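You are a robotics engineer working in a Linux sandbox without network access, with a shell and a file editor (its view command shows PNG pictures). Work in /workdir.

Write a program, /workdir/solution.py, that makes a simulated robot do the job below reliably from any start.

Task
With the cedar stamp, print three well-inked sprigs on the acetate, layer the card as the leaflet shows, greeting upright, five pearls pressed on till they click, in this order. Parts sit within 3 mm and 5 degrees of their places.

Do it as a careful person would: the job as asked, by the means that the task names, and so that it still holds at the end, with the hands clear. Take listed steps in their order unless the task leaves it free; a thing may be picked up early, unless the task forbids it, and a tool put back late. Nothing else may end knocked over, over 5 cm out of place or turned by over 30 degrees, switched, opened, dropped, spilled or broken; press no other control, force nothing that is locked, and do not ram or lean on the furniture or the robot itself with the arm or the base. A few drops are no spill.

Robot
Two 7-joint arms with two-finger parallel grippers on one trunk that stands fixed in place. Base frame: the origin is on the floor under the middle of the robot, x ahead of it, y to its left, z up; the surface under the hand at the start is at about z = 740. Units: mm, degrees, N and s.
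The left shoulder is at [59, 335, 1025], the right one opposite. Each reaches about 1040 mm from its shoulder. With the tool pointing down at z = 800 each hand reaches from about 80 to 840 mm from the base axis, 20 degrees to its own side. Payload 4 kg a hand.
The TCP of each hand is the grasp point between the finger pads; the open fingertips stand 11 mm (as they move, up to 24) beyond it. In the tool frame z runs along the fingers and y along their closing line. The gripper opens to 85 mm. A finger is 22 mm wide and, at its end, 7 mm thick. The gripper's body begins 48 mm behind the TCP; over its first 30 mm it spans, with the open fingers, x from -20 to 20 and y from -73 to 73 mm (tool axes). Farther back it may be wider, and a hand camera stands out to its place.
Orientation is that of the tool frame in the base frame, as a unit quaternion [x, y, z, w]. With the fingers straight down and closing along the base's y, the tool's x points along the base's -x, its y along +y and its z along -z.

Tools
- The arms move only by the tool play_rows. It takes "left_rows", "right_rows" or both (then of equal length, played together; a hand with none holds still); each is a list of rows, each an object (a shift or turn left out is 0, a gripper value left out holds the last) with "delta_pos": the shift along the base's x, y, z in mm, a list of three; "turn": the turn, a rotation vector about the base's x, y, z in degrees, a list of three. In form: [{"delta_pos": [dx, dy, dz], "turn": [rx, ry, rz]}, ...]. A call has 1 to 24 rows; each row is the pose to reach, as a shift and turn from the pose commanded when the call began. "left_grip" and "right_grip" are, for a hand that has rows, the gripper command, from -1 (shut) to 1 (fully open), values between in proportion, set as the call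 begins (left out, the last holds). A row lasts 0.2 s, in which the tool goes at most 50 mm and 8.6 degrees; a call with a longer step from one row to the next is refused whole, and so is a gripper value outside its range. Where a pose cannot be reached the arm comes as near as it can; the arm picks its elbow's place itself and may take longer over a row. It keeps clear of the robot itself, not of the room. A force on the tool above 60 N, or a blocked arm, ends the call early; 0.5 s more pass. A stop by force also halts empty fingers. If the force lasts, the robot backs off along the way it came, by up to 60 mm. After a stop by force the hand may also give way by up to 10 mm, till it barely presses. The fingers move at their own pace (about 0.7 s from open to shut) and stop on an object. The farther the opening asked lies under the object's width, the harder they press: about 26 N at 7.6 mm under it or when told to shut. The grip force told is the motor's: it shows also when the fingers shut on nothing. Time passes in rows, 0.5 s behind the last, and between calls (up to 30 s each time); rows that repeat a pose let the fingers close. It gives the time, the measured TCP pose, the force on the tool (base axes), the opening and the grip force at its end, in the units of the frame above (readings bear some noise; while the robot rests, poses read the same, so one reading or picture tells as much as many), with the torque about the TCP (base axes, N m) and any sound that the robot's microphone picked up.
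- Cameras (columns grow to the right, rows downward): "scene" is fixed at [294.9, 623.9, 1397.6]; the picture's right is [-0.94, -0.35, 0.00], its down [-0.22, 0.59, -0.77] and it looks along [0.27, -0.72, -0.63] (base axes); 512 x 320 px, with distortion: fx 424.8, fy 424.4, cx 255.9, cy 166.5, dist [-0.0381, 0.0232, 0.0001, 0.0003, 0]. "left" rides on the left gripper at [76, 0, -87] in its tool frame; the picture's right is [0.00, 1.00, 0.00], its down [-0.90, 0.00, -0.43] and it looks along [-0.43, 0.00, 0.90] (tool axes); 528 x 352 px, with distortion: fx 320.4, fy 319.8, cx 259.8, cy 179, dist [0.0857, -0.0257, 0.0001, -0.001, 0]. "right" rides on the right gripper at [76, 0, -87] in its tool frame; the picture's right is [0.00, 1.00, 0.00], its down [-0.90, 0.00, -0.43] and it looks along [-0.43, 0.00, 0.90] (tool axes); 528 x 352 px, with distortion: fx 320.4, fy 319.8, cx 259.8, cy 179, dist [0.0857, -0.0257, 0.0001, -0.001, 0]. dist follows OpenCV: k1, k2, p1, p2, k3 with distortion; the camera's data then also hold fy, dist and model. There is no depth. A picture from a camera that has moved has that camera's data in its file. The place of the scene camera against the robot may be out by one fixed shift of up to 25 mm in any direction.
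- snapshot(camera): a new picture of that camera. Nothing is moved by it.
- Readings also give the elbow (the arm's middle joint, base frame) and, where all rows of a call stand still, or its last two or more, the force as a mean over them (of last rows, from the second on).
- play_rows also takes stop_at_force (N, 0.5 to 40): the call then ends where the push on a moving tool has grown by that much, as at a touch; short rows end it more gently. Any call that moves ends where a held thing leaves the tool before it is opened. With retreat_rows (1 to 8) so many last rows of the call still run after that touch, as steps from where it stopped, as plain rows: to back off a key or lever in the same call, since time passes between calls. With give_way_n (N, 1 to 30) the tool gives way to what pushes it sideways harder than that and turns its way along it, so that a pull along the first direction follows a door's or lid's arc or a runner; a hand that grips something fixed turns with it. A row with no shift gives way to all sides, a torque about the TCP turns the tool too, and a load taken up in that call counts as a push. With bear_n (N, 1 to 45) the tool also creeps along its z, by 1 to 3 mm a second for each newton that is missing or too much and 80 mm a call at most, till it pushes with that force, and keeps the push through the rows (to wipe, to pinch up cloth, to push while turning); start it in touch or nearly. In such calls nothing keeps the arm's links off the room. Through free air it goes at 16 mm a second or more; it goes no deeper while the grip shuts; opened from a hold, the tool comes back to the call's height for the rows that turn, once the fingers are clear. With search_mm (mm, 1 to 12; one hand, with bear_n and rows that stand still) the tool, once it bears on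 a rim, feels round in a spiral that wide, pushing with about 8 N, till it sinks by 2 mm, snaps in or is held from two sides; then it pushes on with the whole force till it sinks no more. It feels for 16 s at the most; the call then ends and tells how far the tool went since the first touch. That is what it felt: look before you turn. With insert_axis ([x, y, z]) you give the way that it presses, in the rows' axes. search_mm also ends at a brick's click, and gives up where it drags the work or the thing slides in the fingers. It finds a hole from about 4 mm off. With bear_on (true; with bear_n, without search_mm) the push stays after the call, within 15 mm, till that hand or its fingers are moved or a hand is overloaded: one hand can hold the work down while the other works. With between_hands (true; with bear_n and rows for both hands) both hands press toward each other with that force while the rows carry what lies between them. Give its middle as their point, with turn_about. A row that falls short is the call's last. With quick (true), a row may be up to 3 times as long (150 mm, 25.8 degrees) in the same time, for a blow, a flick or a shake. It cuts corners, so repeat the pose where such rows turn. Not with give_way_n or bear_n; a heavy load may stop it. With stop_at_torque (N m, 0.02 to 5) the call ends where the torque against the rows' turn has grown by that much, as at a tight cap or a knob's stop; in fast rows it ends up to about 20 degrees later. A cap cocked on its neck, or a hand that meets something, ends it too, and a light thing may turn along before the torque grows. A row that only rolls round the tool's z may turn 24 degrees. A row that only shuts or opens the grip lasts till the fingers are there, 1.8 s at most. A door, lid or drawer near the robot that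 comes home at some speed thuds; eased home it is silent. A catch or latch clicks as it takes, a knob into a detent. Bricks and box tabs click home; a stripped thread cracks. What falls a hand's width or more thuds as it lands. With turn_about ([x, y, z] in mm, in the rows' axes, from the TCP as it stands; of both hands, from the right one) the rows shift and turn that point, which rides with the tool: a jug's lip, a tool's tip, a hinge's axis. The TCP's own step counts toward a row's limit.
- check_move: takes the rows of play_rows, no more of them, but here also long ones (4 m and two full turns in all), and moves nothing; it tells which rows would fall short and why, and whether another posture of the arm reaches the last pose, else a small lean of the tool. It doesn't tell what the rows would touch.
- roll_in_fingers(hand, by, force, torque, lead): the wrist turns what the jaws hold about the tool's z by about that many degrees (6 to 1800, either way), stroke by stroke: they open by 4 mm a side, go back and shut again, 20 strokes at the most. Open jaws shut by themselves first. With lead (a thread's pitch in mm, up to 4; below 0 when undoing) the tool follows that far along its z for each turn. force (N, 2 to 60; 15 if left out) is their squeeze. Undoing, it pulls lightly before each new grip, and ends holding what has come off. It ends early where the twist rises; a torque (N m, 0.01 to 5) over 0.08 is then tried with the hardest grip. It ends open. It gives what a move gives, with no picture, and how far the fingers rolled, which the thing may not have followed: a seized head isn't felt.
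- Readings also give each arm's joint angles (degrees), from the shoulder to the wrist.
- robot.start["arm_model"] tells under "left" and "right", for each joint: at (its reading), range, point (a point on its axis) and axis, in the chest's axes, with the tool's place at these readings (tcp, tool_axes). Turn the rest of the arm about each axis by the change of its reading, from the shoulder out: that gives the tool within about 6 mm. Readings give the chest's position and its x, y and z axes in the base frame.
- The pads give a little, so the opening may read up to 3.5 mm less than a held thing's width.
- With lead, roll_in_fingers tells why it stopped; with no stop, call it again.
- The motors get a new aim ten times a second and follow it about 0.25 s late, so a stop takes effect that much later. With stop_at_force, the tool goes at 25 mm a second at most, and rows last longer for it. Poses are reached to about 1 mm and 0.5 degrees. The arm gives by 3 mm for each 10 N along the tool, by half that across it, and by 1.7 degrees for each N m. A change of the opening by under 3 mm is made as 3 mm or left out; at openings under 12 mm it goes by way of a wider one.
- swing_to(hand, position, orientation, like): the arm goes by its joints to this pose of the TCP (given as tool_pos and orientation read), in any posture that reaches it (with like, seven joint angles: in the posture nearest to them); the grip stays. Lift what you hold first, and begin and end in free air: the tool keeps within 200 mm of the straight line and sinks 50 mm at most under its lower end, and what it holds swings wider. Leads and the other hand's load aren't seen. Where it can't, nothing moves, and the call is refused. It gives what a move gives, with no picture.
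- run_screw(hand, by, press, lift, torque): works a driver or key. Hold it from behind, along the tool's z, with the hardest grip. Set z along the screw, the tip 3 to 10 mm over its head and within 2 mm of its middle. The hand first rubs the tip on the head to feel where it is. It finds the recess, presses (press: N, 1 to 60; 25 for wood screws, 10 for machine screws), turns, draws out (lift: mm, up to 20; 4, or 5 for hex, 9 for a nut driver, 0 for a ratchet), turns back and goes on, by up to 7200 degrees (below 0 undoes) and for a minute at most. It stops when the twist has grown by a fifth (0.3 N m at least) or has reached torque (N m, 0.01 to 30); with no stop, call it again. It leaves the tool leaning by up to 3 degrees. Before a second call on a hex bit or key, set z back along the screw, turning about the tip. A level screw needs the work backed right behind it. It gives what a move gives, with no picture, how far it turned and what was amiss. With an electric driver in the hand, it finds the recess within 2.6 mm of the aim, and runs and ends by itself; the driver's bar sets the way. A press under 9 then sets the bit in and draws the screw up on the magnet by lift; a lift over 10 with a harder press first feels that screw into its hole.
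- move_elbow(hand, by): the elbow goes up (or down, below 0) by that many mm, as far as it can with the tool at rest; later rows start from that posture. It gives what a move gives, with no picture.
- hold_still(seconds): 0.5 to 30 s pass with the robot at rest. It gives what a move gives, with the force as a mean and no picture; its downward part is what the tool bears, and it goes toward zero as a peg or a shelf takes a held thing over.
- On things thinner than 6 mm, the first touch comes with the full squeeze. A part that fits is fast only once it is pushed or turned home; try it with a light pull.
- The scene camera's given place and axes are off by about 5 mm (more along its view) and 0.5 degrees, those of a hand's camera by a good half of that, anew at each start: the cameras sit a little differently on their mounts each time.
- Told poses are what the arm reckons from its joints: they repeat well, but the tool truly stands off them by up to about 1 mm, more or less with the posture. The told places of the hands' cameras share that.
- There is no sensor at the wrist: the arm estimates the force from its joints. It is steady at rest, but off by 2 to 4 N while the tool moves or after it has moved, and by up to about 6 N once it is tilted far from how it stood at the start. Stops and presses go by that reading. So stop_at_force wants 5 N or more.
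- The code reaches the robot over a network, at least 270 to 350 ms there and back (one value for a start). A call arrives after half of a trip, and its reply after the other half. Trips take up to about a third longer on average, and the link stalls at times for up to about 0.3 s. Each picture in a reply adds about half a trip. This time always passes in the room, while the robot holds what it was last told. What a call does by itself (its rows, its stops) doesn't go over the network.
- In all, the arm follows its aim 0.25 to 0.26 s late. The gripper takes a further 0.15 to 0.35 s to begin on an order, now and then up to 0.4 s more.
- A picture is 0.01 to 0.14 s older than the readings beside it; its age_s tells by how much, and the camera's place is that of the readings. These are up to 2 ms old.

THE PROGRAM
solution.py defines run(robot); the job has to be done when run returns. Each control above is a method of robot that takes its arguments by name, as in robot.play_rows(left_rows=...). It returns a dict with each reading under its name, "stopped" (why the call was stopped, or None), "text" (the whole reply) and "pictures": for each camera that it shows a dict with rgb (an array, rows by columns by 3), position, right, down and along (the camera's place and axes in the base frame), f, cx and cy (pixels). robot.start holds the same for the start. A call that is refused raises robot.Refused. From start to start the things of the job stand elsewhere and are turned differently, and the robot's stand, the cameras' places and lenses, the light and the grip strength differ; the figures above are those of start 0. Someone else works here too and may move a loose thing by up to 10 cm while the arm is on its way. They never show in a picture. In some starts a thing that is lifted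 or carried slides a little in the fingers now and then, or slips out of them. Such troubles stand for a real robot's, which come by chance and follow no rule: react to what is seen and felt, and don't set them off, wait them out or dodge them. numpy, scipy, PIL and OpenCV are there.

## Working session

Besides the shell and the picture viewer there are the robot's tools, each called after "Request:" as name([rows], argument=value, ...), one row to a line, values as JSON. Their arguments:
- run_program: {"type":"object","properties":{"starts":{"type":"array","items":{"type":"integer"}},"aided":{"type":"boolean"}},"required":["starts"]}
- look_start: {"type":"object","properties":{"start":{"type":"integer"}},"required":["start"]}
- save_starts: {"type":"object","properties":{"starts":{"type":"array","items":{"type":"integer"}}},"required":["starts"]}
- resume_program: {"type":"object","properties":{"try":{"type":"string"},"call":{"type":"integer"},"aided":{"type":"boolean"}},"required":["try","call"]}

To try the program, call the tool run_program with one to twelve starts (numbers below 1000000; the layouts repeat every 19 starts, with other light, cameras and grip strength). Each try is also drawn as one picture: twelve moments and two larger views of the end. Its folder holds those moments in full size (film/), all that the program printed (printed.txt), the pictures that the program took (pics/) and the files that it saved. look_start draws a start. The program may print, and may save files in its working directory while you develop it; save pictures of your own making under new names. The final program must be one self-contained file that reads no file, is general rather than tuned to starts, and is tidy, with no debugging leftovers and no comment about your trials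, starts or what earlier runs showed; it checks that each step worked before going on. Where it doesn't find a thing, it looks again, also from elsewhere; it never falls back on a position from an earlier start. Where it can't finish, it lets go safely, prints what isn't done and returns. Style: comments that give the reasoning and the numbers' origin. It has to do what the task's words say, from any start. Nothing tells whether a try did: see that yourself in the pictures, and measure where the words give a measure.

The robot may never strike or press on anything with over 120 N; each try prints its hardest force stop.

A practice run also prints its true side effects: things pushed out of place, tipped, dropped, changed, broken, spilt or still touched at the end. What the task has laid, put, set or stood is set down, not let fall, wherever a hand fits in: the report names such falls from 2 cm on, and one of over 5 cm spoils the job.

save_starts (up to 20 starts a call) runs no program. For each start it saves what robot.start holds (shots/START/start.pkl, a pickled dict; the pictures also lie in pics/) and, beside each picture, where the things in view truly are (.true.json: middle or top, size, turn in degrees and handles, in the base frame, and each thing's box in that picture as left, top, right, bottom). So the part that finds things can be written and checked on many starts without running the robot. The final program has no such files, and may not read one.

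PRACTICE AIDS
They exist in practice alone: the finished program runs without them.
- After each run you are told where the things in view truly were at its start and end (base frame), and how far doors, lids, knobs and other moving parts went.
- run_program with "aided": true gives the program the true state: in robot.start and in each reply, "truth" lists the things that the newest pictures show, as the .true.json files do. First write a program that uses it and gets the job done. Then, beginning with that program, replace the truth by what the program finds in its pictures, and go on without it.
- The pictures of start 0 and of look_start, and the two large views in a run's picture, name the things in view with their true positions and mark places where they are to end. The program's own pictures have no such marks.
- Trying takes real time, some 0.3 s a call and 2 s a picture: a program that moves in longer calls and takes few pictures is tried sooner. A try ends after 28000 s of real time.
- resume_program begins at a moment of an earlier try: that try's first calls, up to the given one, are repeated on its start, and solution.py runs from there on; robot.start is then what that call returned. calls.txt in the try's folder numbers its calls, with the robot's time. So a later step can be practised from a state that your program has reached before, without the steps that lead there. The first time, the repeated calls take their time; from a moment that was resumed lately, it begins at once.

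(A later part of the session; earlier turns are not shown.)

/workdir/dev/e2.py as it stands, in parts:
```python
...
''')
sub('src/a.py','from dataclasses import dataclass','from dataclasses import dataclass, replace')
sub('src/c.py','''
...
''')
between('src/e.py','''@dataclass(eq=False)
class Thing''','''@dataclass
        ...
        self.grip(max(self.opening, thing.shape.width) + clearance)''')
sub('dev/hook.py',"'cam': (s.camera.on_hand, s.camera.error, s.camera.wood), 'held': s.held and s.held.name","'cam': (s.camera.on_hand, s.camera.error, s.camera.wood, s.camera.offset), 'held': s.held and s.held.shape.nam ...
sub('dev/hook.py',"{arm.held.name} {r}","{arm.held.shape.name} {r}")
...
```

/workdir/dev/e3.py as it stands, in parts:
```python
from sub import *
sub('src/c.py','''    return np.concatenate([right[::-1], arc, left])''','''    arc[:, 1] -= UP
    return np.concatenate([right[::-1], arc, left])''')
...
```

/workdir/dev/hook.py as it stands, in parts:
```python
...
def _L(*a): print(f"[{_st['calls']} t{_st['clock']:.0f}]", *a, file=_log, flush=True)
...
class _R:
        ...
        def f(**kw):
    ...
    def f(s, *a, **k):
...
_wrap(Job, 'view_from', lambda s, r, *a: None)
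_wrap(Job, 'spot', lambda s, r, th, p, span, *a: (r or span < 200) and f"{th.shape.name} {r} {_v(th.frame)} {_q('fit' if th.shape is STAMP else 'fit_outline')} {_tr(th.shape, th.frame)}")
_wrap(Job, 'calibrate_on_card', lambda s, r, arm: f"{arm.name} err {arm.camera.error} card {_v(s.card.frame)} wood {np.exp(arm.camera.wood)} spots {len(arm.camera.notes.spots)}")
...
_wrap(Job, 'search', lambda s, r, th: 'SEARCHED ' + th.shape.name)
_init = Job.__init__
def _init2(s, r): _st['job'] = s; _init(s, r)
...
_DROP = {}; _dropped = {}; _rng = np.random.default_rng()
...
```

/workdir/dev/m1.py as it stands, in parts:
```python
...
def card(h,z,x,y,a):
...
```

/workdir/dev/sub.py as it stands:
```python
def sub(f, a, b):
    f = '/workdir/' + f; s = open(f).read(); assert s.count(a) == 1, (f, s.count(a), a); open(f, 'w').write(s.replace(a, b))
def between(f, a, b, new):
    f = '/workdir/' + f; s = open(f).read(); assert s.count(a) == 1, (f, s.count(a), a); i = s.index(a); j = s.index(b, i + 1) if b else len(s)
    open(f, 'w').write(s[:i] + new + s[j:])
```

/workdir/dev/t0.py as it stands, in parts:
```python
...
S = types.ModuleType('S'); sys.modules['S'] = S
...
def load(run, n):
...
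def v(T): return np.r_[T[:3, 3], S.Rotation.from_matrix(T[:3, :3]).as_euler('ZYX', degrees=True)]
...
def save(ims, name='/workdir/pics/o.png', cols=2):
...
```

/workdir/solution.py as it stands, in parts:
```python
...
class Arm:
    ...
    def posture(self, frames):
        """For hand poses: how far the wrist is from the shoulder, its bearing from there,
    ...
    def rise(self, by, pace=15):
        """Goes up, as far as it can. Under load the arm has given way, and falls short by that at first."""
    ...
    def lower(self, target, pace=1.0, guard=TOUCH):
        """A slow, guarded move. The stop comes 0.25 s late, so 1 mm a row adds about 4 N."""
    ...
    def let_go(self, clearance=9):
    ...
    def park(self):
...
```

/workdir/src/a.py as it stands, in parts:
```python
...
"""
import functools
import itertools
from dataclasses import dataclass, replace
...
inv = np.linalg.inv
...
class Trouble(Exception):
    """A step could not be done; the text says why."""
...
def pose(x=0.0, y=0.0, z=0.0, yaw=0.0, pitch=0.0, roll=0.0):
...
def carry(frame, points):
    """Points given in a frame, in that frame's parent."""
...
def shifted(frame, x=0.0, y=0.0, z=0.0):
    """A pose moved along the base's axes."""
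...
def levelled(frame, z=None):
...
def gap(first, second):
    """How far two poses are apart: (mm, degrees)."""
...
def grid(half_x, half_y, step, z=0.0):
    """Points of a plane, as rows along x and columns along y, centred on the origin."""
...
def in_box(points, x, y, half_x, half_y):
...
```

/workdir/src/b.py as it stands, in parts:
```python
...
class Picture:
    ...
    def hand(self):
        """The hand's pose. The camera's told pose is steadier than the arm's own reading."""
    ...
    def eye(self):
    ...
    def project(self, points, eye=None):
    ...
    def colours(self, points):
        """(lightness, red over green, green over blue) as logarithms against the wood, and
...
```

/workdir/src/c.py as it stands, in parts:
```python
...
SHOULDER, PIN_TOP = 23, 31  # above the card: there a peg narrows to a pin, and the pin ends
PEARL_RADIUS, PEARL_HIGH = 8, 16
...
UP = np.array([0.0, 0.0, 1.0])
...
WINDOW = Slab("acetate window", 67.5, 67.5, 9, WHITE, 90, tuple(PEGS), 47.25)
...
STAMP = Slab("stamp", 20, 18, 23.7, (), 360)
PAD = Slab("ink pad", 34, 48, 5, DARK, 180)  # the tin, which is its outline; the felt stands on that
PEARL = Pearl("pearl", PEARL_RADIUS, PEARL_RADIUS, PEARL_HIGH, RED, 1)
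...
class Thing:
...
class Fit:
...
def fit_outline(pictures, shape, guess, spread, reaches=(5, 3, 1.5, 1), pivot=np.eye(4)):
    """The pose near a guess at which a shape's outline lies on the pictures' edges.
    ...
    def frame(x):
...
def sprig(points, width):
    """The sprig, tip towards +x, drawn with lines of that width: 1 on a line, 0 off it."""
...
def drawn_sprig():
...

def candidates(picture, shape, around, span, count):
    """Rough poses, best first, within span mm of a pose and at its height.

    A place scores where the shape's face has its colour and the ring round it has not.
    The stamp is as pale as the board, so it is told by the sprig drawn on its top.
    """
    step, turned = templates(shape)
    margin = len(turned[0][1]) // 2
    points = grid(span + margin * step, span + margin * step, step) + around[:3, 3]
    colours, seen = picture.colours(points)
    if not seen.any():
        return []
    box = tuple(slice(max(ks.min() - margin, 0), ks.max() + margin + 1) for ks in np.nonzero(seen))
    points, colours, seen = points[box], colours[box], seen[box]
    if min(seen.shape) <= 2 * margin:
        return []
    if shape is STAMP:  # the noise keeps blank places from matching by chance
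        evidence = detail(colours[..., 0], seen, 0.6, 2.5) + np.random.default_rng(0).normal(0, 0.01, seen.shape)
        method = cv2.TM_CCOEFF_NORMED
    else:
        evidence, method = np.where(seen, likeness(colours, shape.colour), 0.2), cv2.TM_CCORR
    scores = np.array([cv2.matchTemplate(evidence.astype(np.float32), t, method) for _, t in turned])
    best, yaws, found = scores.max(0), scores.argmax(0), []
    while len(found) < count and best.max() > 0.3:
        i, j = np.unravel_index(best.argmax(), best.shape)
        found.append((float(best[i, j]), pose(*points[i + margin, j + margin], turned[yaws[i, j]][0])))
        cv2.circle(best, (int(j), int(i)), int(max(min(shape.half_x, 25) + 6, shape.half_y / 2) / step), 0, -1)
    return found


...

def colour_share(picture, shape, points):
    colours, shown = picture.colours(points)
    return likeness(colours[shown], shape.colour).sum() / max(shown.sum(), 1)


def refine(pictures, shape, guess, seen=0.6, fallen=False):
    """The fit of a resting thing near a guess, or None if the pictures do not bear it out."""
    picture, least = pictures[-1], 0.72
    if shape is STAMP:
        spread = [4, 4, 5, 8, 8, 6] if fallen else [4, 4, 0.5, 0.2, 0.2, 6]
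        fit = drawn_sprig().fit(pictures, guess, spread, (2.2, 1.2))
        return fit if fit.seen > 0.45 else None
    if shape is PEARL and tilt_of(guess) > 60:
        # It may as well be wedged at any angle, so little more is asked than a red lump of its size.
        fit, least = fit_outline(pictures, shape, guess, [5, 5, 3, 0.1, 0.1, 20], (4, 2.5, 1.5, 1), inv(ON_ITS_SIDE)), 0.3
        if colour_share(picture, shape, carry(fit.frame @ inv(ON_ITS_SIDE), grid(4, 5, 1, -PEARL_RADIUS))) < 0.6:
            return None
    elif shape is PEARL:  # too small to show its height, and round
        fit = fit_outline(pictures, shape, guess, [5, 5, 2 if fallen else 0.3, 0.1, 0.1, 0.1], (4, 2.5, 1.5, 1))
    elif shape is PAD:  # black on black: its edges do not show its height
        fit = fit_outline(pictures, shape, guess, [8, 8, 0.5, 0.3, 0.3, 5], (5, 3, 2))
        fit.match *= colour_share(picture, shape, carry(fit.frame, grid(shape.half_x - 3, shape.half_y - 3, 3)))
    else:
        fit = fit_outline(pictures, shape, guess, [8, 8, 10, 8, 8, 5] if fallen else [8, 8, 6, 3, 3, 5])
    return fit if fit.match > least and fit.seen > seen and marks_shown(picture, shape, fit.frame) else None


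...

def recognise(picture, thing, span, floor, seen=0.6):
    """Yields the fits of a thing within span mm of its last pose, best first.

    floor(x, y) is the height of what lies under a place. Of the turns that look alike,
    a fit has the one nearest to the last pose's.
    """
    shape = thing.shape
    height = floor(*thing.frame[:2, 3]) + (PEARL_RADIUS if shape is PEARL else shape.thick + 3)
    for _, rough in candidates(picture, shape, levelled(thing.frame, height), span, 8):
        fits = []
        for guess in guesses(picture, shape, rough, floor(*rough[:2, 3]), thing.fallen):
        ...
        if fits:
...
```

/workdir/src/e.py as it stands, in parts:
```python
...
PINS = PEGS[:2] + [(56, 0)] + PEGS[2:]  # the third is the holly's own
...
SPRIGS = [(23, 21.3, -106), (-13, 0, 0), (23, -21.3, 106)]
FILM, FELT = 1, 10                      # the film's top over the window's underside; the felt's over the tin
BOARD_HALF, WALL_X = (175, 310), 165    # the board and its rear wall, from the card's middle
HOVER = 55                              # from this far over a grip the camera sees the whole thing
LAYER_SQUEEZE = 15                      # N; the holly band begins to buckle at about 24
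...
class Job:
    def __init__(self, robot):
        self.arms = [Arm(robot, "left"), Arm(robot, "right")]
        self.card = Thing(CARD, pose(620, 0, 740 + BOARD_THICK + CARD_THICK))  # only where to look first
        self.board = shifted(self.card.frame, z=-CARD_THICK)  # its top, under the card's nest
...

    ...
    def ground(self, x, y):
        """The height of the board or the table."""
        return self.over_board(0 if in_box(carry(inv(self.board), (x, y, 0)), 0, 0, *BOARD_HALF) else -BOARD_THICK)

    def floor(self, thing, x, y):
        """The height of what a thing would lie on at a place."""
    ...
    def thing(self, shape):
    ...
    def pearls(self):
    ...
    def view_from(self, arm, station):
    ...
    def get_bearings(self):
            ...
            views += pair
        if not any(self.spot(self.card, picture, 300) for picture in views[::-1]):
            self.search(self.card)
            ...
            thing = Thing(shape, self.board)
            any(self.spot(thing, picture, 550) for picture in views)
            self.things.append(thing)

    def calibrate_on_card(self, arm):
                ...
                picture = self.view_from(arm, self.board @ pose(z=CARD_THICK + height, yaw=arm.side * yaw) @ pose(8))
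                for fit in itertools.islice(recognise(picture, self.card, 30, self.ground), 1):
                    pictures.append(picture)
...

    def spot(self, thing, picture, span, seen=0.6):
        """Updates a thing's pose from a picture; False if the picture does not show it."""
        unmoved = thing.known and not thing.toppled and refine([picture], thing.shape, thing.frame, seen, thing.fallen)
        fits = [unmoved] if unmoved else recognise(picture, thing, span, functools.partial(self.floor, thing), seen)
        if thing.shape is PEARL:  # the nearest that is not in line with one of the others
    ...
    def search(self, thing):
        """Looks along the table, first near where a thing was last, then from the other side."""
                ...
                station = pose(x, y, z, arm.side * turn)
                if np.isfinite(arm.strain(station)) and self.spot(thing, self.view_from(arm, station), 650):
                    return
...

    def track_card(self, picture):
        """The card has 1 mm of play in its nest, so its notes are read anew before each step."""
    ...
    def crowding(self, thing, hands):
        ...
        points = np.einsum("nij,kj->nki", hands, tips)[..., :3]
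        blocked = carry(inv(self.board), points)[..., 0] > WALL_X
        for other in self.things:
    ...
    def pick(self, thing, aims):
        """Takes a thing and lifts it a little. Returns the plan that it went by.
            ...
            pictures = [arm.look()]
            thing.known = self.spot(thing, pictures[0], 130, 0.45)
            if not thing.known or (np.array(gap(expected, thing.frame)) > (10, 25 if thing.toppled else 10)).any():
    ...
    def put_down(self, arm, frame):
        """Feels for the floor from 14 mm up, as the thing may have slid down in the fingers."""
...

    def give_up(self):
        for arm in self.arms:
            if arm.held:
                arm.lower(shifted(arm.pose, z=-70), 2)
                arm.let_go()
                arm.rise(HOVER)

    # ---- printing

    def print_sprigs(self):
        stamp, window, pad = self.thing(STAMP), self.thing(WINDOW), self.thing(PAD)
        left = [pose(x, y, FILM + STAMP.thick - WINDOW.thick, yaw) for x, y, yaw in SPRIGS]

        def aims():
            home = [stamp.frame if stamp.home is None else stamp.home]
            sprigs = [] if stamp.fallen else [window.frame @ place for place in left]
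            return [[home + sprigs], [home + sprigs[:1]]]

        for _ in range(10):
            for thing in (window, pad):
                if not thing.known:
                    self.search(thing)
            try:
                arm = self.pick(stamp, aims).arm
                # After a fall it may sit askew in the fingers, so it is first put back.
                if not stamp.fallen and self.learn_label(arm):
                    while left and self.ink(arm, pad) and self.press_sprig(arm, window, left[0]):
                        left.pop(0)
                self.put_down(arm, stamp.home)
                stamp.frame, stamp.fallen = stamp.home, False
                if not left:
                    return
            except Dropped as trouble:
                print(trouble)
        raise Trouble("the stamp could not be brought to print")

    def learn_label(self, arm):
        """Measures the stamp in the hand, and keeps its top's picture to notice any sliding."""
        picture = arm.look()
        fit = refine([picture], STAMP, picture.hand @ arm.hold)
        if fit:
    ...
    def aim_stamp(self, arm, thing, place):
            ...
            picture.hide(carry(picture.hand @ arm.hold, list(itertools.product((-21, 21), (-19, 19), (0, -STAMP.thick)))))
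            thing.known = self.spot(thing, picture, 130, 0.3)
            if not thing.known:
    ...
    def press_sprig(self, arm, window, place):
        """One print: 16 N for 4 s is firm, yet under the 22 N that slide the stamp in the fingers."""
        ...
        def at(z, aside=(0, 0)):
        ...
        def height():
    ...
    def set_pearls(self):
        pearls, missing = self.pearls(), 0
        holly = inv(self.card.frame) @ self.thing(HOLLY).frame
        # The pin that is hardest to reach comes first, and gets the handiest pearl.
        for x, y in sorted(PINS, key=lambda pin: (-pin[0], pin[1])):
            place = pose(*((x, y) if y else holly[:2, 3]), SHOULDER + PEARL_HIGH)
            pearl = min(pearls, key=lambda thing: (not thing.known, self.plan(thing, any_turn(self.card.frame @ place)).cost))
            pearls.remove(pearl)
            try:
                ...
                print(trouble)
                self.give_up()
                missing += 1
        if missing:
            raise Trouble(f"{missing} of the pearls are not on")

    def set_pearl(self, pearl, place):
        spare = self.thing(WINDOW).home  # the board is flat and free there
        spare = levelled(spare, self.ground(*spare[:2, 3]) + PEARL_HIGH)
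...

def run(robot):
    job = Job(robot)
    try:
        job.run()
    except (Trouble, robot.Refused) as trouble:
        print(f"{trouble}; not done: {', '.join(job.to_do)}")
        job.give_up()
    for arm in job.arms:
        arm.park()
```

View /workdir/pics/o.png

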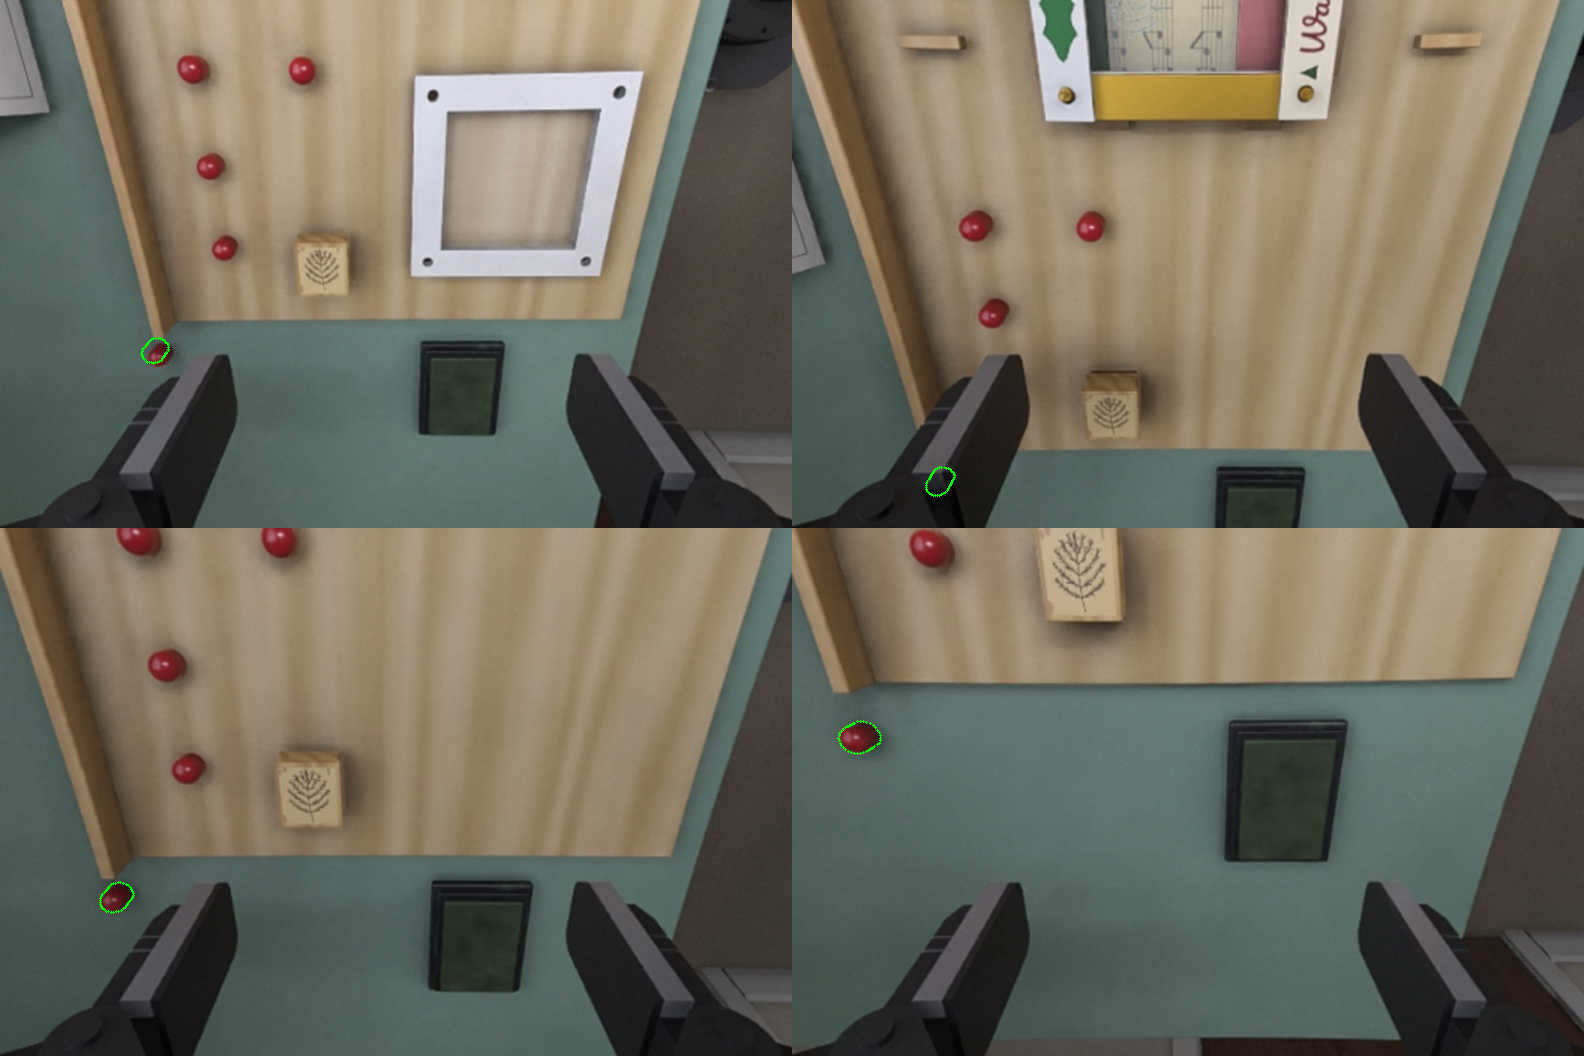

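```bash
cd /workdir/dev && cat > e1.py <<'E'
from sub import *
sub('src/c.py', '''def candidates(picture, shape, around, span, count):
    """Rough poses, best first, within span mm of a pose and at its height.
''', '''def candidates(picture, shape, height, count):
    """Rough poses at a height, best first, anywhere in a picture.
''')
sub('src/c.py', '''    points = grid(span + margin * step, span + margin * step, step) + around[:3, 3]
''', '''    span = 1.2 * (picture.eye[2, 3] - height) + margin * step  # as far as the lens sees from up there
    points = grid(span, span, step) + (*picture.hand[:2, 3], height)
''')
sub('src/c.py', '''def recognise(picture, thing, span, floor, seen=0.6):
    """Yields the fits of a thing within span mm of its last pose, best first.
''', '''def recognise(picture, thing, floor, seen=0.6):
    """Yields the fits of a thing in a picture, best first.
''')
sub('src/c.py', '''    height = floor(*thing.frame[:2, 3]) + (PEARL_RADIUS if shape is PEARL else shape.thick + 3)
    for _, rough in candidates(picture, shape, levelled(thing.frame, height), span, 8):''', '''    height = floor(*thing.frame[:2, 3]) + (PEARL_RADIUS if shape is PEARL else shape.thick + 3)
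    for rough in candidates(picture, shape, height, 12 if shape is PEARL else 6):''')
sub('src/c.py', '''        found.append((float(best[i, j]), pose(*points[i + margin, j + margin], turned[yaws[i, j]][0])))''',
 '''        found.append(pose(*points[i + margin, j + margin], turned[yaws[i, j]][0]))''')
sub('src/c.py', '''    elif shape is PEARL:  # too small to show its height, and round
        fit = fit_outline(pictures, shape, guess, [5, 5, 2 if fallen else 0.3, 0.1, 0.1, 0.1], (4, 2.5, 1.5, 1))
''', '''    elif shape is PEARL:  # too small to show its height; a fold of red cloth can match three quarters of it
        fit = fit_outline(pictures, shape, guess, [5, 5, 2 if fallen else 0.3, 0.1, 0.1, 0.1], (4, 2.5, 1.5, 1))
        least = least if fallen else 0.85
''')
sub('src/e.py', "self.spot(self.card, picture, 300)", "self.spot(self.card, picture)")
sub('src/e.py', "self.spot(thing, picture, 550)", "self.spot(thing, picture)")
sub('src/e.py', "recognise(picture, self.card, 30, self.ground)", "recognise(picture, self.card, self.ground)")
sub('src/e.py', "def spot(self, thing, picture, span, seen=0.6):", "def spot(self, thing, picture, seen=0.6):")
sub('src/e.py', "recognise(picture, thing, span, functools", "recognise(picture, thing, functools")
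sub('src/e.py', "self.view_from(arm, station), 650)", "self.view_from(arm, station))")
sub('src/e.py', "pictures[0], 130, 0.45)", "pictures[0], 0.45)")
sub('src/e.py', "picture, 130, 0.3)", "picture, 0.3)")
sub('dev/hook.py', "lambda s, r, th, p, span, *a: (r or span < 200) and", "lambda s, r, th, p, *a: (r or a) and")
E
python e1.py && cd .. && grep -h "spot pearl True" runs/02[06]*/dev.log | grep -o " m[01]\.[0-9]* s[01]\.[0-9]*" | sort | uniq -c | sort -k2 | head -30; grep -h "track_card" runs/026*/dev.log | grep -o " m[01]\.[0-9]* s[01]\.[0-9]*" | sort -k2 | head -12
```

```text
      1  m0.33 s1.00
      1  m0.40 s1.00
      1  m0.42 s1.00
      1  m0.46 s1.00
      1  m0.50 s1.00
      1  m0.52 s1.00
      4  m0.55 s0.46
      2  m0.56 s1.00
      1  m0.78 s0.77
      1  m0.90 s0.44
      1  m0.90 s1.00
      3  m0.92 s1.00
      4  m0.94 s1.00
     11  m0.96 s1.00
     11  m0.98 s1.00
     85  m1.00 s1.00
 m0.36 s0.18
 m0.36 s0.18
 m0.43 s0.19
 m0.41 s0.20
 m0.42 s0.20
 m0.44 s0.20
 m0.39 s0.21
 m0.40 s0.21
 m0.42 s0.21
 m0.45 s0.22
 m0.40 s0.23
 m0.41 s0.23
```

```bash
cd /workdir/dev && grep -h -B1 "spot acetate window True" ../runs/026_start13/dev.log | grep look | tr '\n' ' '; cat > t1.py <<'E'
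from t0 import *
import re
ims=[]
for st in (12,13,14,15,16,17):
    run=f'026_start{st}'
    L=[l for l in open(f'/workdir/runs/{run}/dev.log') if '  . ' not in l]
    k=[i for i,l in enumerate(L) if 'plan acetate' in l][-1]
    n=int(re.search(r'look (\d+)',[l for l in L[k:] if '] look ' in l][0])[1])
    p=load(run,n)
    th=S.Thing(S.WINDOW,[t[1] for t in p.d['things'] if 'acetate' in t[0]][0])
    W=S.refine([p],S.WINDOW,th.frame,0.3).frame
    out=[]
    for x,y,yaw in S.SPRIGS+[(-30,30,0),(-30,-30,90)]:
        G=W@S.pose(x,y,1-9,yaw); f=S.drawn_sprig().fit([p],G,[2,2,.3,.1,.1,3],(2.2,1.2))
        out.append((round(f.match,2),round(f.seen,2),v(S.inv(G)@f.frame)[[0,1,3]]))
    print(st,n,out)
    pts=S.carry(W,S.grid(50,50,.25,-8))[::-1,::-1]
    ims.append(p.at(p.rgb,p.project(pts)).astype(np.uint8))
save(ims,cols=3)
E
python t1.py
```

```text
[201 t400] look 34 left 12 34 [(0.0, 0.0, array([ 0.,  0., -0.])), (0.0, 0.0, array([ 0., -0.,  0.])), (0.0, 0.0, array([ 0.,  0., -0.])), (0.0, 0.0, array([0., 0., 0.])), (0.0, 0.0, array([-0.,  0., -0.]))]
13 34 [(0.0, 0.0, array([-0., -0.,  0.])), (0.0, 0.0, array([ 0.,  0., -0.])), (0.0, 0.0, array([-0.,  0., -0.])), (0.0, 0.0, array([-0.,  0., -0.])), (0.0, 0.0, array([-0.,  0., -0.]))]
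14 35 [(0.0, 0.0, array([ 0.,  0., -0.])), (np.float64(0.38), np.float64(0.38), array([-0.34, -1.07,  0.29])), (0.0, 0.0, array([-0.,  0., -0.])), (0.0, 0.0, array([ 0., -0., -0.])), (0.0, 0.0, array([ 0., -0.,  0.]))]
15 39 [(0.0, 0.0, array([ 0.,  0., -0.])), (0.0, 0.0, array([ 0.,  0., -0.])), (0.0, 0.0, array([-0., -0., -0.])), (0.0, 0.0, array([-0., -0., -0.])), (0.0, 0.0, array([-0., -0., -0.]))]
16 34 [(0.0, 0.0, array([-0.,  0.,  0.])), (np.float64(0.5), np.float64(0.5), array([ 0.63,  0.69, -0.86])), (0.0, 0.0, array([0., 0., 0.])), (0.0, 0.0, array([ 0.,  0., -0.])), (0.0, 0.0, array([-0.,  0., -0.]))]
17 34 [(0.0, 0.0, array([ 0., -0.,  0.])), (0.0, 0.0, array([ 0., -0.,  0.])), (0.0, 0.0, array([0., 0., 0.])), (0.0, 0.0, array([-0.,  0.,  0.])), (0.0, 0.0, array([0., 0., 0.]))]
```

View /workdir/pics/o.png

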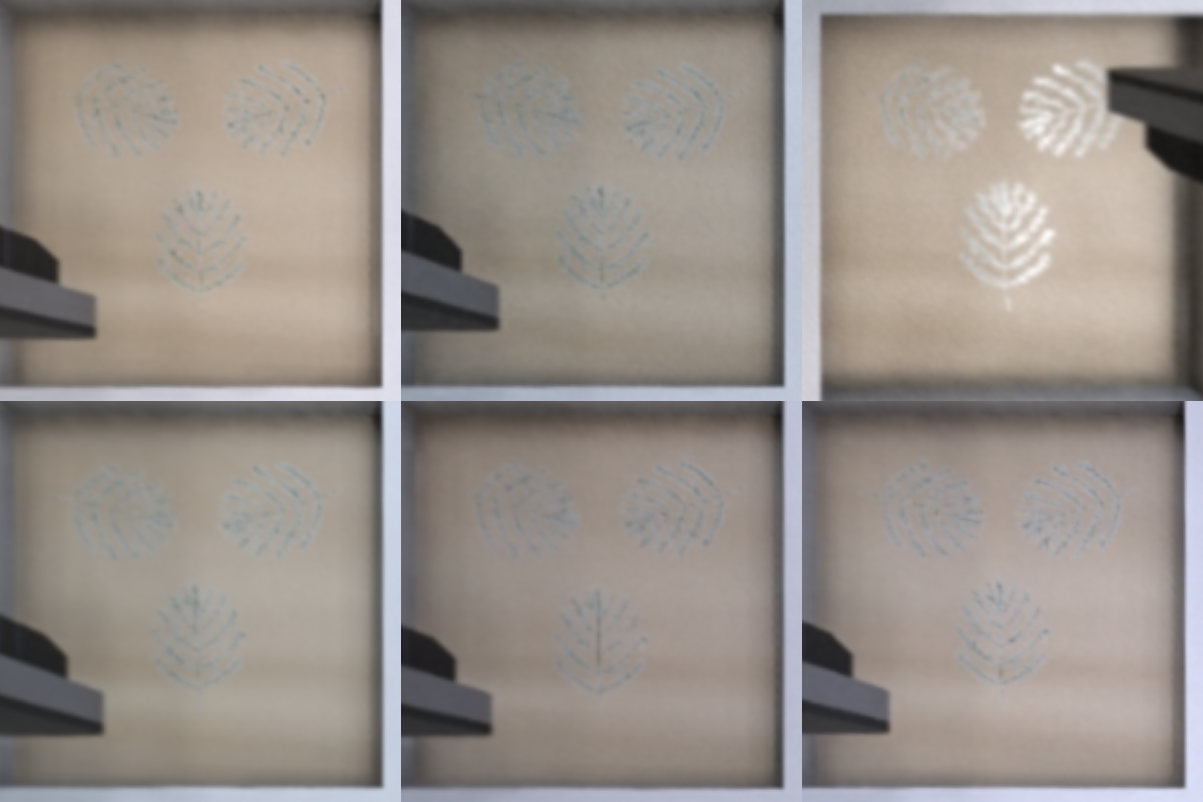

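```bash
cd /workdir/dev && cat > t1.py <<'E'
from t0 import *
import re,glob
def ink(p,G):
    pts=S.grid(19,16,0.5); c,seen=p.colours(S.carry(G,pts))
    on=S.sprig(pts,1)>0.5; off=S.sprig(pts,2)<0.3
    return (c[on&seen].mean(0)-np.median(c[off&seen],0))
for d in sorted(glob.glob('/workdir/runs/026*')):
    run=d.split('/')[-1]
    L=[l for l in open(d+'/dev.log') if '  . ' not in l]
    k=[i for i,l in enumerate(L) if 'plan acetate' in l][-1]
    n=int(re.search(r'look (\d+)',[l for l in L[k:] if '] look ' in l][0])[1])
    k=[i for i,l in enumerate(L) if 'spot acetate' in l][1]
    n0=int(re.search(r'look (\d+)',[l for l in L[:k] if '] look ' in l][-1])[1])
    for m in (n,n0):
        p=load(run,m)
        W=[t[1] for t in p.d['things'] if 'acetate' in t[0]][0]
        print(run,m,[np.round(ink(p,W@S.pose(x,y,1-9,yaw))*100).astype(int).tolist() for x,y,yaw in S.SPRIGS])
E
python t1.py 2>&1 | grep -v Warn
```

```text
026_start12 34 [[3, -4, -4], [-1, -3, -3], [3, -3, -3]]
026_start12 17 [[-8, 6, 6], [-3, 0, 1], [1, 0, 1]]
026_start13 34 [[4, -5, -4], [0, -3, -3], [3, -3, -3]]
026_start13 17 [[-8, 6, 6], [-3, 1, 1], [1, 0, 1]]
026_start14 35 [[6, -3, -3], [10, -3, -3], [17, -4, -4]]
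026_start14 17 [[-7, 6, 7], [-2, 0, 0], [0, 0, 1]]
026_start15 39 [[4, -5, -4], [0, -2, -2], [3, -3, -3]]
026_start15 21 [[-8, 6, 5], [-2, 1, 1], [-1, 0, 1]]
026_start16 34 [[4, -4, -4], [-2, -4, -3], [3, -4, -3]]
026_start16 17 [[-8, 6, 6], [-4, 1, 1], [1, 0, 1]]
026_start17 34 [[4, -4, -4], [0, -2, -2], [4, -3, -3]]
026_start17 17 [[-10, 6, 6], [-3, 0, 1], [0, 0, 1]]
```

```bash
cd /workdir/dev && cat > e1.py <<'E'
from sub import *
sub('src/e.py', '''BOARD_HALF, WALL_X = (175, 310), 165    # the board and its rear wall, from the card's middle
''', '''BOARD = 0, 0, 175, 310                  # a box round the card's middle: x, y, half x, half y
WALL = 172, 0, 7, 312                   # along the board's far edge, with 2 mm to spare
''')
sub('src/e.py', "(x, y, 0)), 0, 0, *BOARD_HALF)", "(x, y, 0)), *BOARD)")
sub('src/e.py', "blocked = carry(inv(self.board), points)[..., 0] > WALL_X", "blocked = in_box(carry(inv(self.board), points), *WALL)")
between('src/e.py', '''    def give_up(self):''', '''    def learn_label''', '''    def give_up(self):
        """Sets down whatever is held, right where it is, and takes the hands away."""
        for arm in self.arms:
            with contextlib.suppress(Trouble, self.refused):
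                if arm.held:
                    arm.lower(shifted(arm.pose, z=-70), 2)
                    arm.let_go()
                    arm.rise(HOVER)
            with contextlib.suppress(self.refused):
                arm.park()

    # ---- printing

    def print_sprigs(self):
        places = [pose(x, y, FILM - WINDOW.thick, yaw) for x, y, yaw in SPRIGS]
        for _ in range(2):
            self.stamp_at([place @ pose(z=STAMP.thick) for place in places])
            picture = self.view_of(self.thing(WINDOW))
            places = [place for place in places if not shows_print(picture, self.thing(WINDOW).frame @ place)]
            if not places:
                return
        raise Trouble("the stamp leaves no print")

    def stamp_at(self, places):
        """Inks the stamp afresh for each place on the window, prints there, and puts it back."""
        stamp, window, pad = self.thing(STAMP), self.thing(WINDOW), self.thing(PAD)

        def aims():
            home = [stamp.frame if stamp.home is None else stamp.home]
            sprigs = [] if stamp.fallen else [window.frame @ place for place in places]
            return [[home + sprigs], [home + sprigs[:1]]]

        for _ in range(10):
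            for thing in (window, pad):
                if not thing.known:
                    self.search(thing)
            try:
                arm = self.pick(stamp, aims).arm
                # After a fall it may sit askew in the fingers, so it is first put back.
                if not stamp.fallen and self.learn_label(arm):
                    while places and self.ink(arm, pad) and self.press_sprig(arm, window, places[0]):
                        places.pop(0)
                self.put_down(arm, stamp.home)
                stamp.frame, stamp.fallen = stamp.home, False
                if not places:
                    return
            except Dropped as trouble:
                print(trouble)
        raise Trouble("the stamp could not be brought to print")

''')
sub('src/e.py', '''    def track_card(self, picture):''', '''    def view_of(self, thing):
        """A close picture from right over a thing, which is measured in it."""
        for _ in range(3):
            stations = [(arm, shifted(pose(yaw=arm.side * yaw), *thing.frame[:3, 3] + 75 * UP))
                        for arm in self.arms for yaw in (90, 180)]
            arm, station = min(stations, key=lambda choice: choice[0].posture(choice[1])[0])
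            expected, picture = thing.frame, self.view_from(arm, station)
            if not self.spot(thing, picture, 0.45):
                self.search(thing)
            elif gap(expected, thing.frame)[0] < 15:
                return picture
        raise Trouble(f"the {thing.shape.name} cannot be seen from close by")

    def track_card(self, picture):''')
sub('src/e.py', '''        self.arms = [Arm(robot, "left"), Arm(robot, "right")]
''', '''        self.arms, self.refused = [Arm(robot, "left"), Arm(robot, "right")], robot.Refused
''')
sub('src/e.py', '''        pearls, missing = self.pearls(), 0
''', '''        pearls = self.pearls()
''')
sub('src/e.py', '''        # The pin that is hardest to reach comes first, and gets the handiest pearl.
        for x, y in sorted(PINS, key=lambda pin: (-pin[0], pin[1])):
            place = pose(*((x, y) if y else holly[:2, 3]), SHOULDER + PEARL_HIGH)
''', '''        # The pin that is hardest to reach comes first, and gets the handiest pearl.
        places = [pose(*((x, y) if y else holly[:2, 3]), SHOULDER + PEARL_HIGH)
                  for x, y in sorted(PINS, key=lambda pin: (-pin[0], pin[1]))]
        for place in places:
''')
sub('src/e.py', '''                self.give_up()
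                missing += 1
        if missing:
''', '''                self.give_up()
        # A last look, from high enough to leave the hand well clear of the card.
        picture = self.view_from(self.arms[1], self.board @ pose(z=170, yaw=-90))
        missing = sum(colour_share(picture, PEARL, carry(self.card.frame @ place, grid(4, 4, 1, -PEARL_RADIUS))) < 0.4
                      for place in places)
        if missing:
''')
between('src/e.py', '''def run(robot):''', None, '''def run(robot):
    job = Job(robot)
    try:
        job.run()
    except (Trouble, robot.Refused) as trouble:
        print(f"{trouble}; not done: {', '.join(job.to_do)}")
        job.give_up()
''')
sub('src/a.py', "import functools\n", "import contextlib\nimport functools\n")
sub('src/c.py', '''def colour_share(''', '''def shows_print(picture, frame):
    """Whether there is a sprig on the film. Wet ink may shine, so its lightness tells nothing,
    but it is at least 0.04 cooler in hue than the wood beside it."""
    points = grid(19, 16, 0.5)
    colours, seen = picture.colours(carry(frame, points))
    warmth = colours[..., 1] + colours[..., 2]
    on, off = seen & (sprig(points, 1) > 0.5), seen & (sprig(points, 2) < 0.3)
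    return on.any() and off.any() and warmth[on].mean() - np.median(warmth[off]) < -0.02


def colour_share(''')
sub('dev/hook.py', "_init = Job.__init__", '''_sp = shows_print
def shows_print(picture, frame):
    points = grid(19, 16, 0.5); colours, seen = picture.colours(carry(frame, points)); w = colours[..., 1] + colours[..., 2]
    r = _sp(picture, frame); _L('print', r, seen.mean(), w[seen & (sprig(points, 1) > 0.5)].mean() - np.median(w[seen & (sprig(points, 2) < 0.3)])); return r
_init = Job.__init__''')
E
python e1.py && cd .. && ./build.sh dev && cat > dev/x_drop.py <<'E'
_DROP.update({'green band': (0.2, 1), 'red band': (0.2, 1), 'acetate window': (0.2, 1), 'gold frame': (0.2, 1), 'holly band': (0.25, 1), 'greeting band': (0.25, 1), 'pearl': (0.12, 1)})
E
cat dev/x_drop.py >> solution.py
```

```text
1583 solution.py
```

Request:
run_program(starts=[12,10], aided=true)

```text
start 12: the program ran to its end; ended at 1281 s after 684 calls; force stops 0; side effects: none; picture: runs/027_start12/film.png
truly, at the start (base frame, mm): cedar stamp middle [670.0, 265.0, 758.0], turned -90.0 degrees; framed acetate window middle [540.0, 210.0, 750.0], turned -90.0 degrees; red ribbon band middle [660.0, -190.0, 757.0], turned -90.0 degrees; green spacer band middle [738.0, -190.0, 757.0], turned -90.0 degrees; gold card frame middle [540.0, -190.0, 757.0], turned -90.0 degrees; cream greeting band middle [495.0, 10.0, 757.0], turned -90.0 degrees; white holly band middle [690.0, -90.0, 752.0], turned -1.0 degrees; large red pearl middle [740.0, 140.0, 754.0], turned -90.0 degrees; large red pearl middle [675.0, 140.0, 754.0], turned -90.0 degrees; large red pearl middle [740.0, 198.0, 754.0], turned -90.0 degrees; large red pearl middle [806.0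, 350.0, 748.0], turned 162.0 degrees; large red pearl middle [740.0, 256.0, 754.0], turned -90.0 degrees; green ink pad middle [565.0, 390.0, 748.0], turned -90.0 degrees; music paper card back middle [620.0, 10.0, 764.0], turned -90.0 degrees; card project board middle [620.0, 10.0, 755.0], turned -90.0 degrees
truly, at the end (base frame, mm): cedar stamp middle [670.0, 268.0, 758.0], turned -90.0 degrees; framed acetate window middle [622.0, 9.0, 760.0], turned -90.0 degrees; red ribbon band middle [575.0, 9.0, 753.0], turned -90.0 degrees; green spacer band middle [674.0, 8.0, 753.0], turned -90.0 degrees; gold card frame middle [622.0, 9.0, 767.0], turned -90.0 degrees; cream greeting band middle [566.0, 10.0, 771.0], turned -90.0 degrees; white holly band middle [678.0, 8.0, 775.0], turned -90.0 degrees; large red pearl middle [565.0, -47.0, 782.0], turned 30.0 degrees; large red pearl middle [677.0, -47.0, 782.0], turned -16.0 degrees; large red pearl middle [678.0, 8.0, 781.0], turned -120.0 degrees; large red pearl middle [566.0, 65.0, 782.0], turned 126.0 degrees; large red pearl middle [678.0, 65.0, 782.0], turned 24.0 degrees; music paper card back middle [621.0, 9.0, 764.0], turned -90.0 degrees; card project board middle [620.0, 10.0, 755.0], turned -90.0 degrees; green ink pad middle [563.0, 389.0, 748.0], turned -90.0 degrees; card leaflet middle [921.0, -49.0, 873.0], turned -93.0 degrees
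done: the sprigs
the green band slipped out of the fingers
done: the green band
done: the red band
the acetate window slipped out of the fingers
done: the acetate window
the gold frame slipped out of the fingers
done: the gold frame
the holly band slipped out of the fingers
done: the holly band
done: the greeting band
the pearl slipped out of the fingers
the pearl slipped out of the fingers
the pearl slipped out of the fingers
the pearl slipped out of the fingers
the pearl slipped out of the fingers
done: the pearls

start 10: the program ran to its end; ended at 1442 s after 750 calls; force stops 0; side effects: none; picture: runs/027_start10/film.png
truly, at the start (base frame, mm): cedar stamp middle [670.0, 215.0, 758.0], turned -90.0 degrees; framed acetate window middle [540.0, 160.0, 750.0], turned -90.0 degrees; red ribbon band middle [660.0, -240.0, 757.0], turned -90.0 degrees; green spacer band middle [738.0, -240.0, 757.0], turned -90.0 degrees; gold card frame middle [540.0, -240.0, 757.0], turned -90.0 degrees; cream greeting band middle [495.0, -40.0, 757.0], turned -90.0 degrees; white holly band middle [742.0, -40.0, 761.0], turned -90.0 degrees; large red pearl middle [740.0, 90.0, 754.0], turned -90.0 degrees; large red pearl middle [675.0, 90.0, 754.0], turned -90.0 degrees; large red pearl middle [740.0, 148.0, 754.0], turned -90.0 degrees; large red pearl middle [675.0, 148.0, 754.0], turned -90.0 degrees; large red pearl middle [740.0, 206.0, 754.0], turned -90.0 degrees; green ink pad middle [565.0, 340.0, 748.0], turned -90.0 degrees; music paper card back middle [620.0, -40.0, 764.0], turned -90.0 degrees; card project board middle [620.0, -40.0, 755.0], turned -90.0 degrees; red napkin middle [564.0, -495.0, 757.0], its own corners [[629.0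, -398.0, 745.0], [587.0, -464.0, 740.0], [487.0, -590.0, 741.0], [609.0, -483.0, 778.0]], 28% lying open
truly, at the end (base frame, mm): cedar stamp middle [673.0, 212.0, 758.0], turned -90.0 degrees; framed acetate window middle [624.0, -43.0, 760.0], turned -90.0 degrees; red ribbon band middle [578.0, -43.0, 753.0], turned -90.0 degrees; green spacer band middle [677.0, -43.0, 753.0], turned -90.0 degrees; gold card frame middle [623.0, -43.0, 767.0], turned -90.0 degrees; cream greeting band middle [568.0, -43.0, 771.0], turned -90.0 degrees; white holly band middle [680.0, -44.0, 775.0], turned -90.0 degrees; large red pearl middle [590.0, 65.0, 754.0], turned -92.0 degrees; large red pearl middle [680.0, -99.0, 782.0], turned 6.0 degrees; large red pearl middle [568.0, -99.0, 782.0], turned -24.0 degrees; large red pearl middle [680.0, -44.0, 781.0], turned 69.0 degrees; large red pearl middle [680.0, 13.0, 782.0], turned -69.0 degrees; red napkin middle [564.0, -495.0, 757.0], its own corners [[629.0, -398.0, 745.0], [587.0, -464.0, 740.0], [487.0, -590.0, 741.0], [609.0, -483.0, 778.0]], 28% lying open; green ink pad middle [564.0, 342.0, 748.0], turned -90.0 degrees; folded cream t-shirt middle [773.0, -493.0, 771.0], turned -89.0 degrees; folded cream t-shirt middle [766.0, -488.0, 750.0], turned -91.0 degrees
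done: the sprigs
the green band slipped out of the fingers
done: the green band
the red band slipped out of the fingers
done: the red band
the acetate window slipped out of the fingers
done: the acetate window
the gold frame slipped out of the fingers
done: the gold frame
the holly band slipped out of the fingers
done: the holly band
the greeting band slipped out of the fingers
done: the greeting band
the pearl slipped out of the fingers
the pearl slipped out of the fingers
the pearl slipped out of the fingers
the pearl slipped out of the fingers
the pearl lies out of reach
1 of the pearls are not on; not done: the pearls
```

```bash
cd /workdir && python dev/summ.py 027 | cut -c1-190; grep "\] print" runs/027*/dev.log
```

```text
== 027_start10 [750 t1442] END cpu 43.189383516 picks 19 holds 39 tracks 33 searches 13 ['the green band slipped out of the fingers', 'the red band slipped out of the fingers', 'the acetate 
   [36 t81] search SEARCHED card back
   [50 t116] get_bearings ['greeting band'] unknown
   [189 t370] search SEARCHED green band
   [238 t440] search SEARCHED red band
   [279 t504] search SEARCHED acetate window
   [319 t564] search SEARCHED gold frame
   [362 t621] search SEARCHED holly band
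   [392 t661] search SEARCHED greeting band
   [407 t691] search SEARCHED greeting band
   [451 t765] search SEARCHED pearl
   [486 t838] search SEARCHED pearl
   [630 t1215] press_pearl => False
   [639 t1231] search SEARCHED pearl
   [701 t1347] search SEARCHED pearl
   [746 t1430] search SEARCHED pearl
== 027_start12 [684 t1280] END cpu 44.668001564 picks 22 holds 34 tracks 26 searches 12 ['the green band slipped out of the fingers', 'the acetate window slipped out of the fingers', 'the go
   [37 t91] get_bearings ['greeting band', 'pearl'] unknown
   [139 t288] press_sprig => False
   [216 t437] search SEARCHED green band
   [286 t546] search SEARCHED acetate window
   [325 t609] search SEARCHED gold frame
   [370 t683] search SEARCHED holly band
   [428 t782] search SEARCHED greeting band
   [467 t844] search SEARCHED pearl
   [501 t912] search SEARCHED pearl
   [564 t1028] search SEARCHED pearl
   [597 t1096] search SEARCHED pearl
   [616 t1138] search SEARCHED pearl
   [647 t1210] search SEARCHED pearl
   [662 t1236] search SEARCHED pearl
runs/027_start10/dev.log:[172 t343] print True 1.0 -0.080776274
runs/027_start10/dev.log:[172 t343] print True 1.0 -0.05869837
runs/027_start10/dev.log:[172 t343] print True 1.0 -0.08382109
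runs/027_start12/dev.log:[200 t411] print True 1.0 -0.08461225
runs/027_start12/dev.log:[200 t411] print True 1.0 -0.042644978
runs/027_start12/dev.log:[200 t411] print True 1.0 -0.06903918
```

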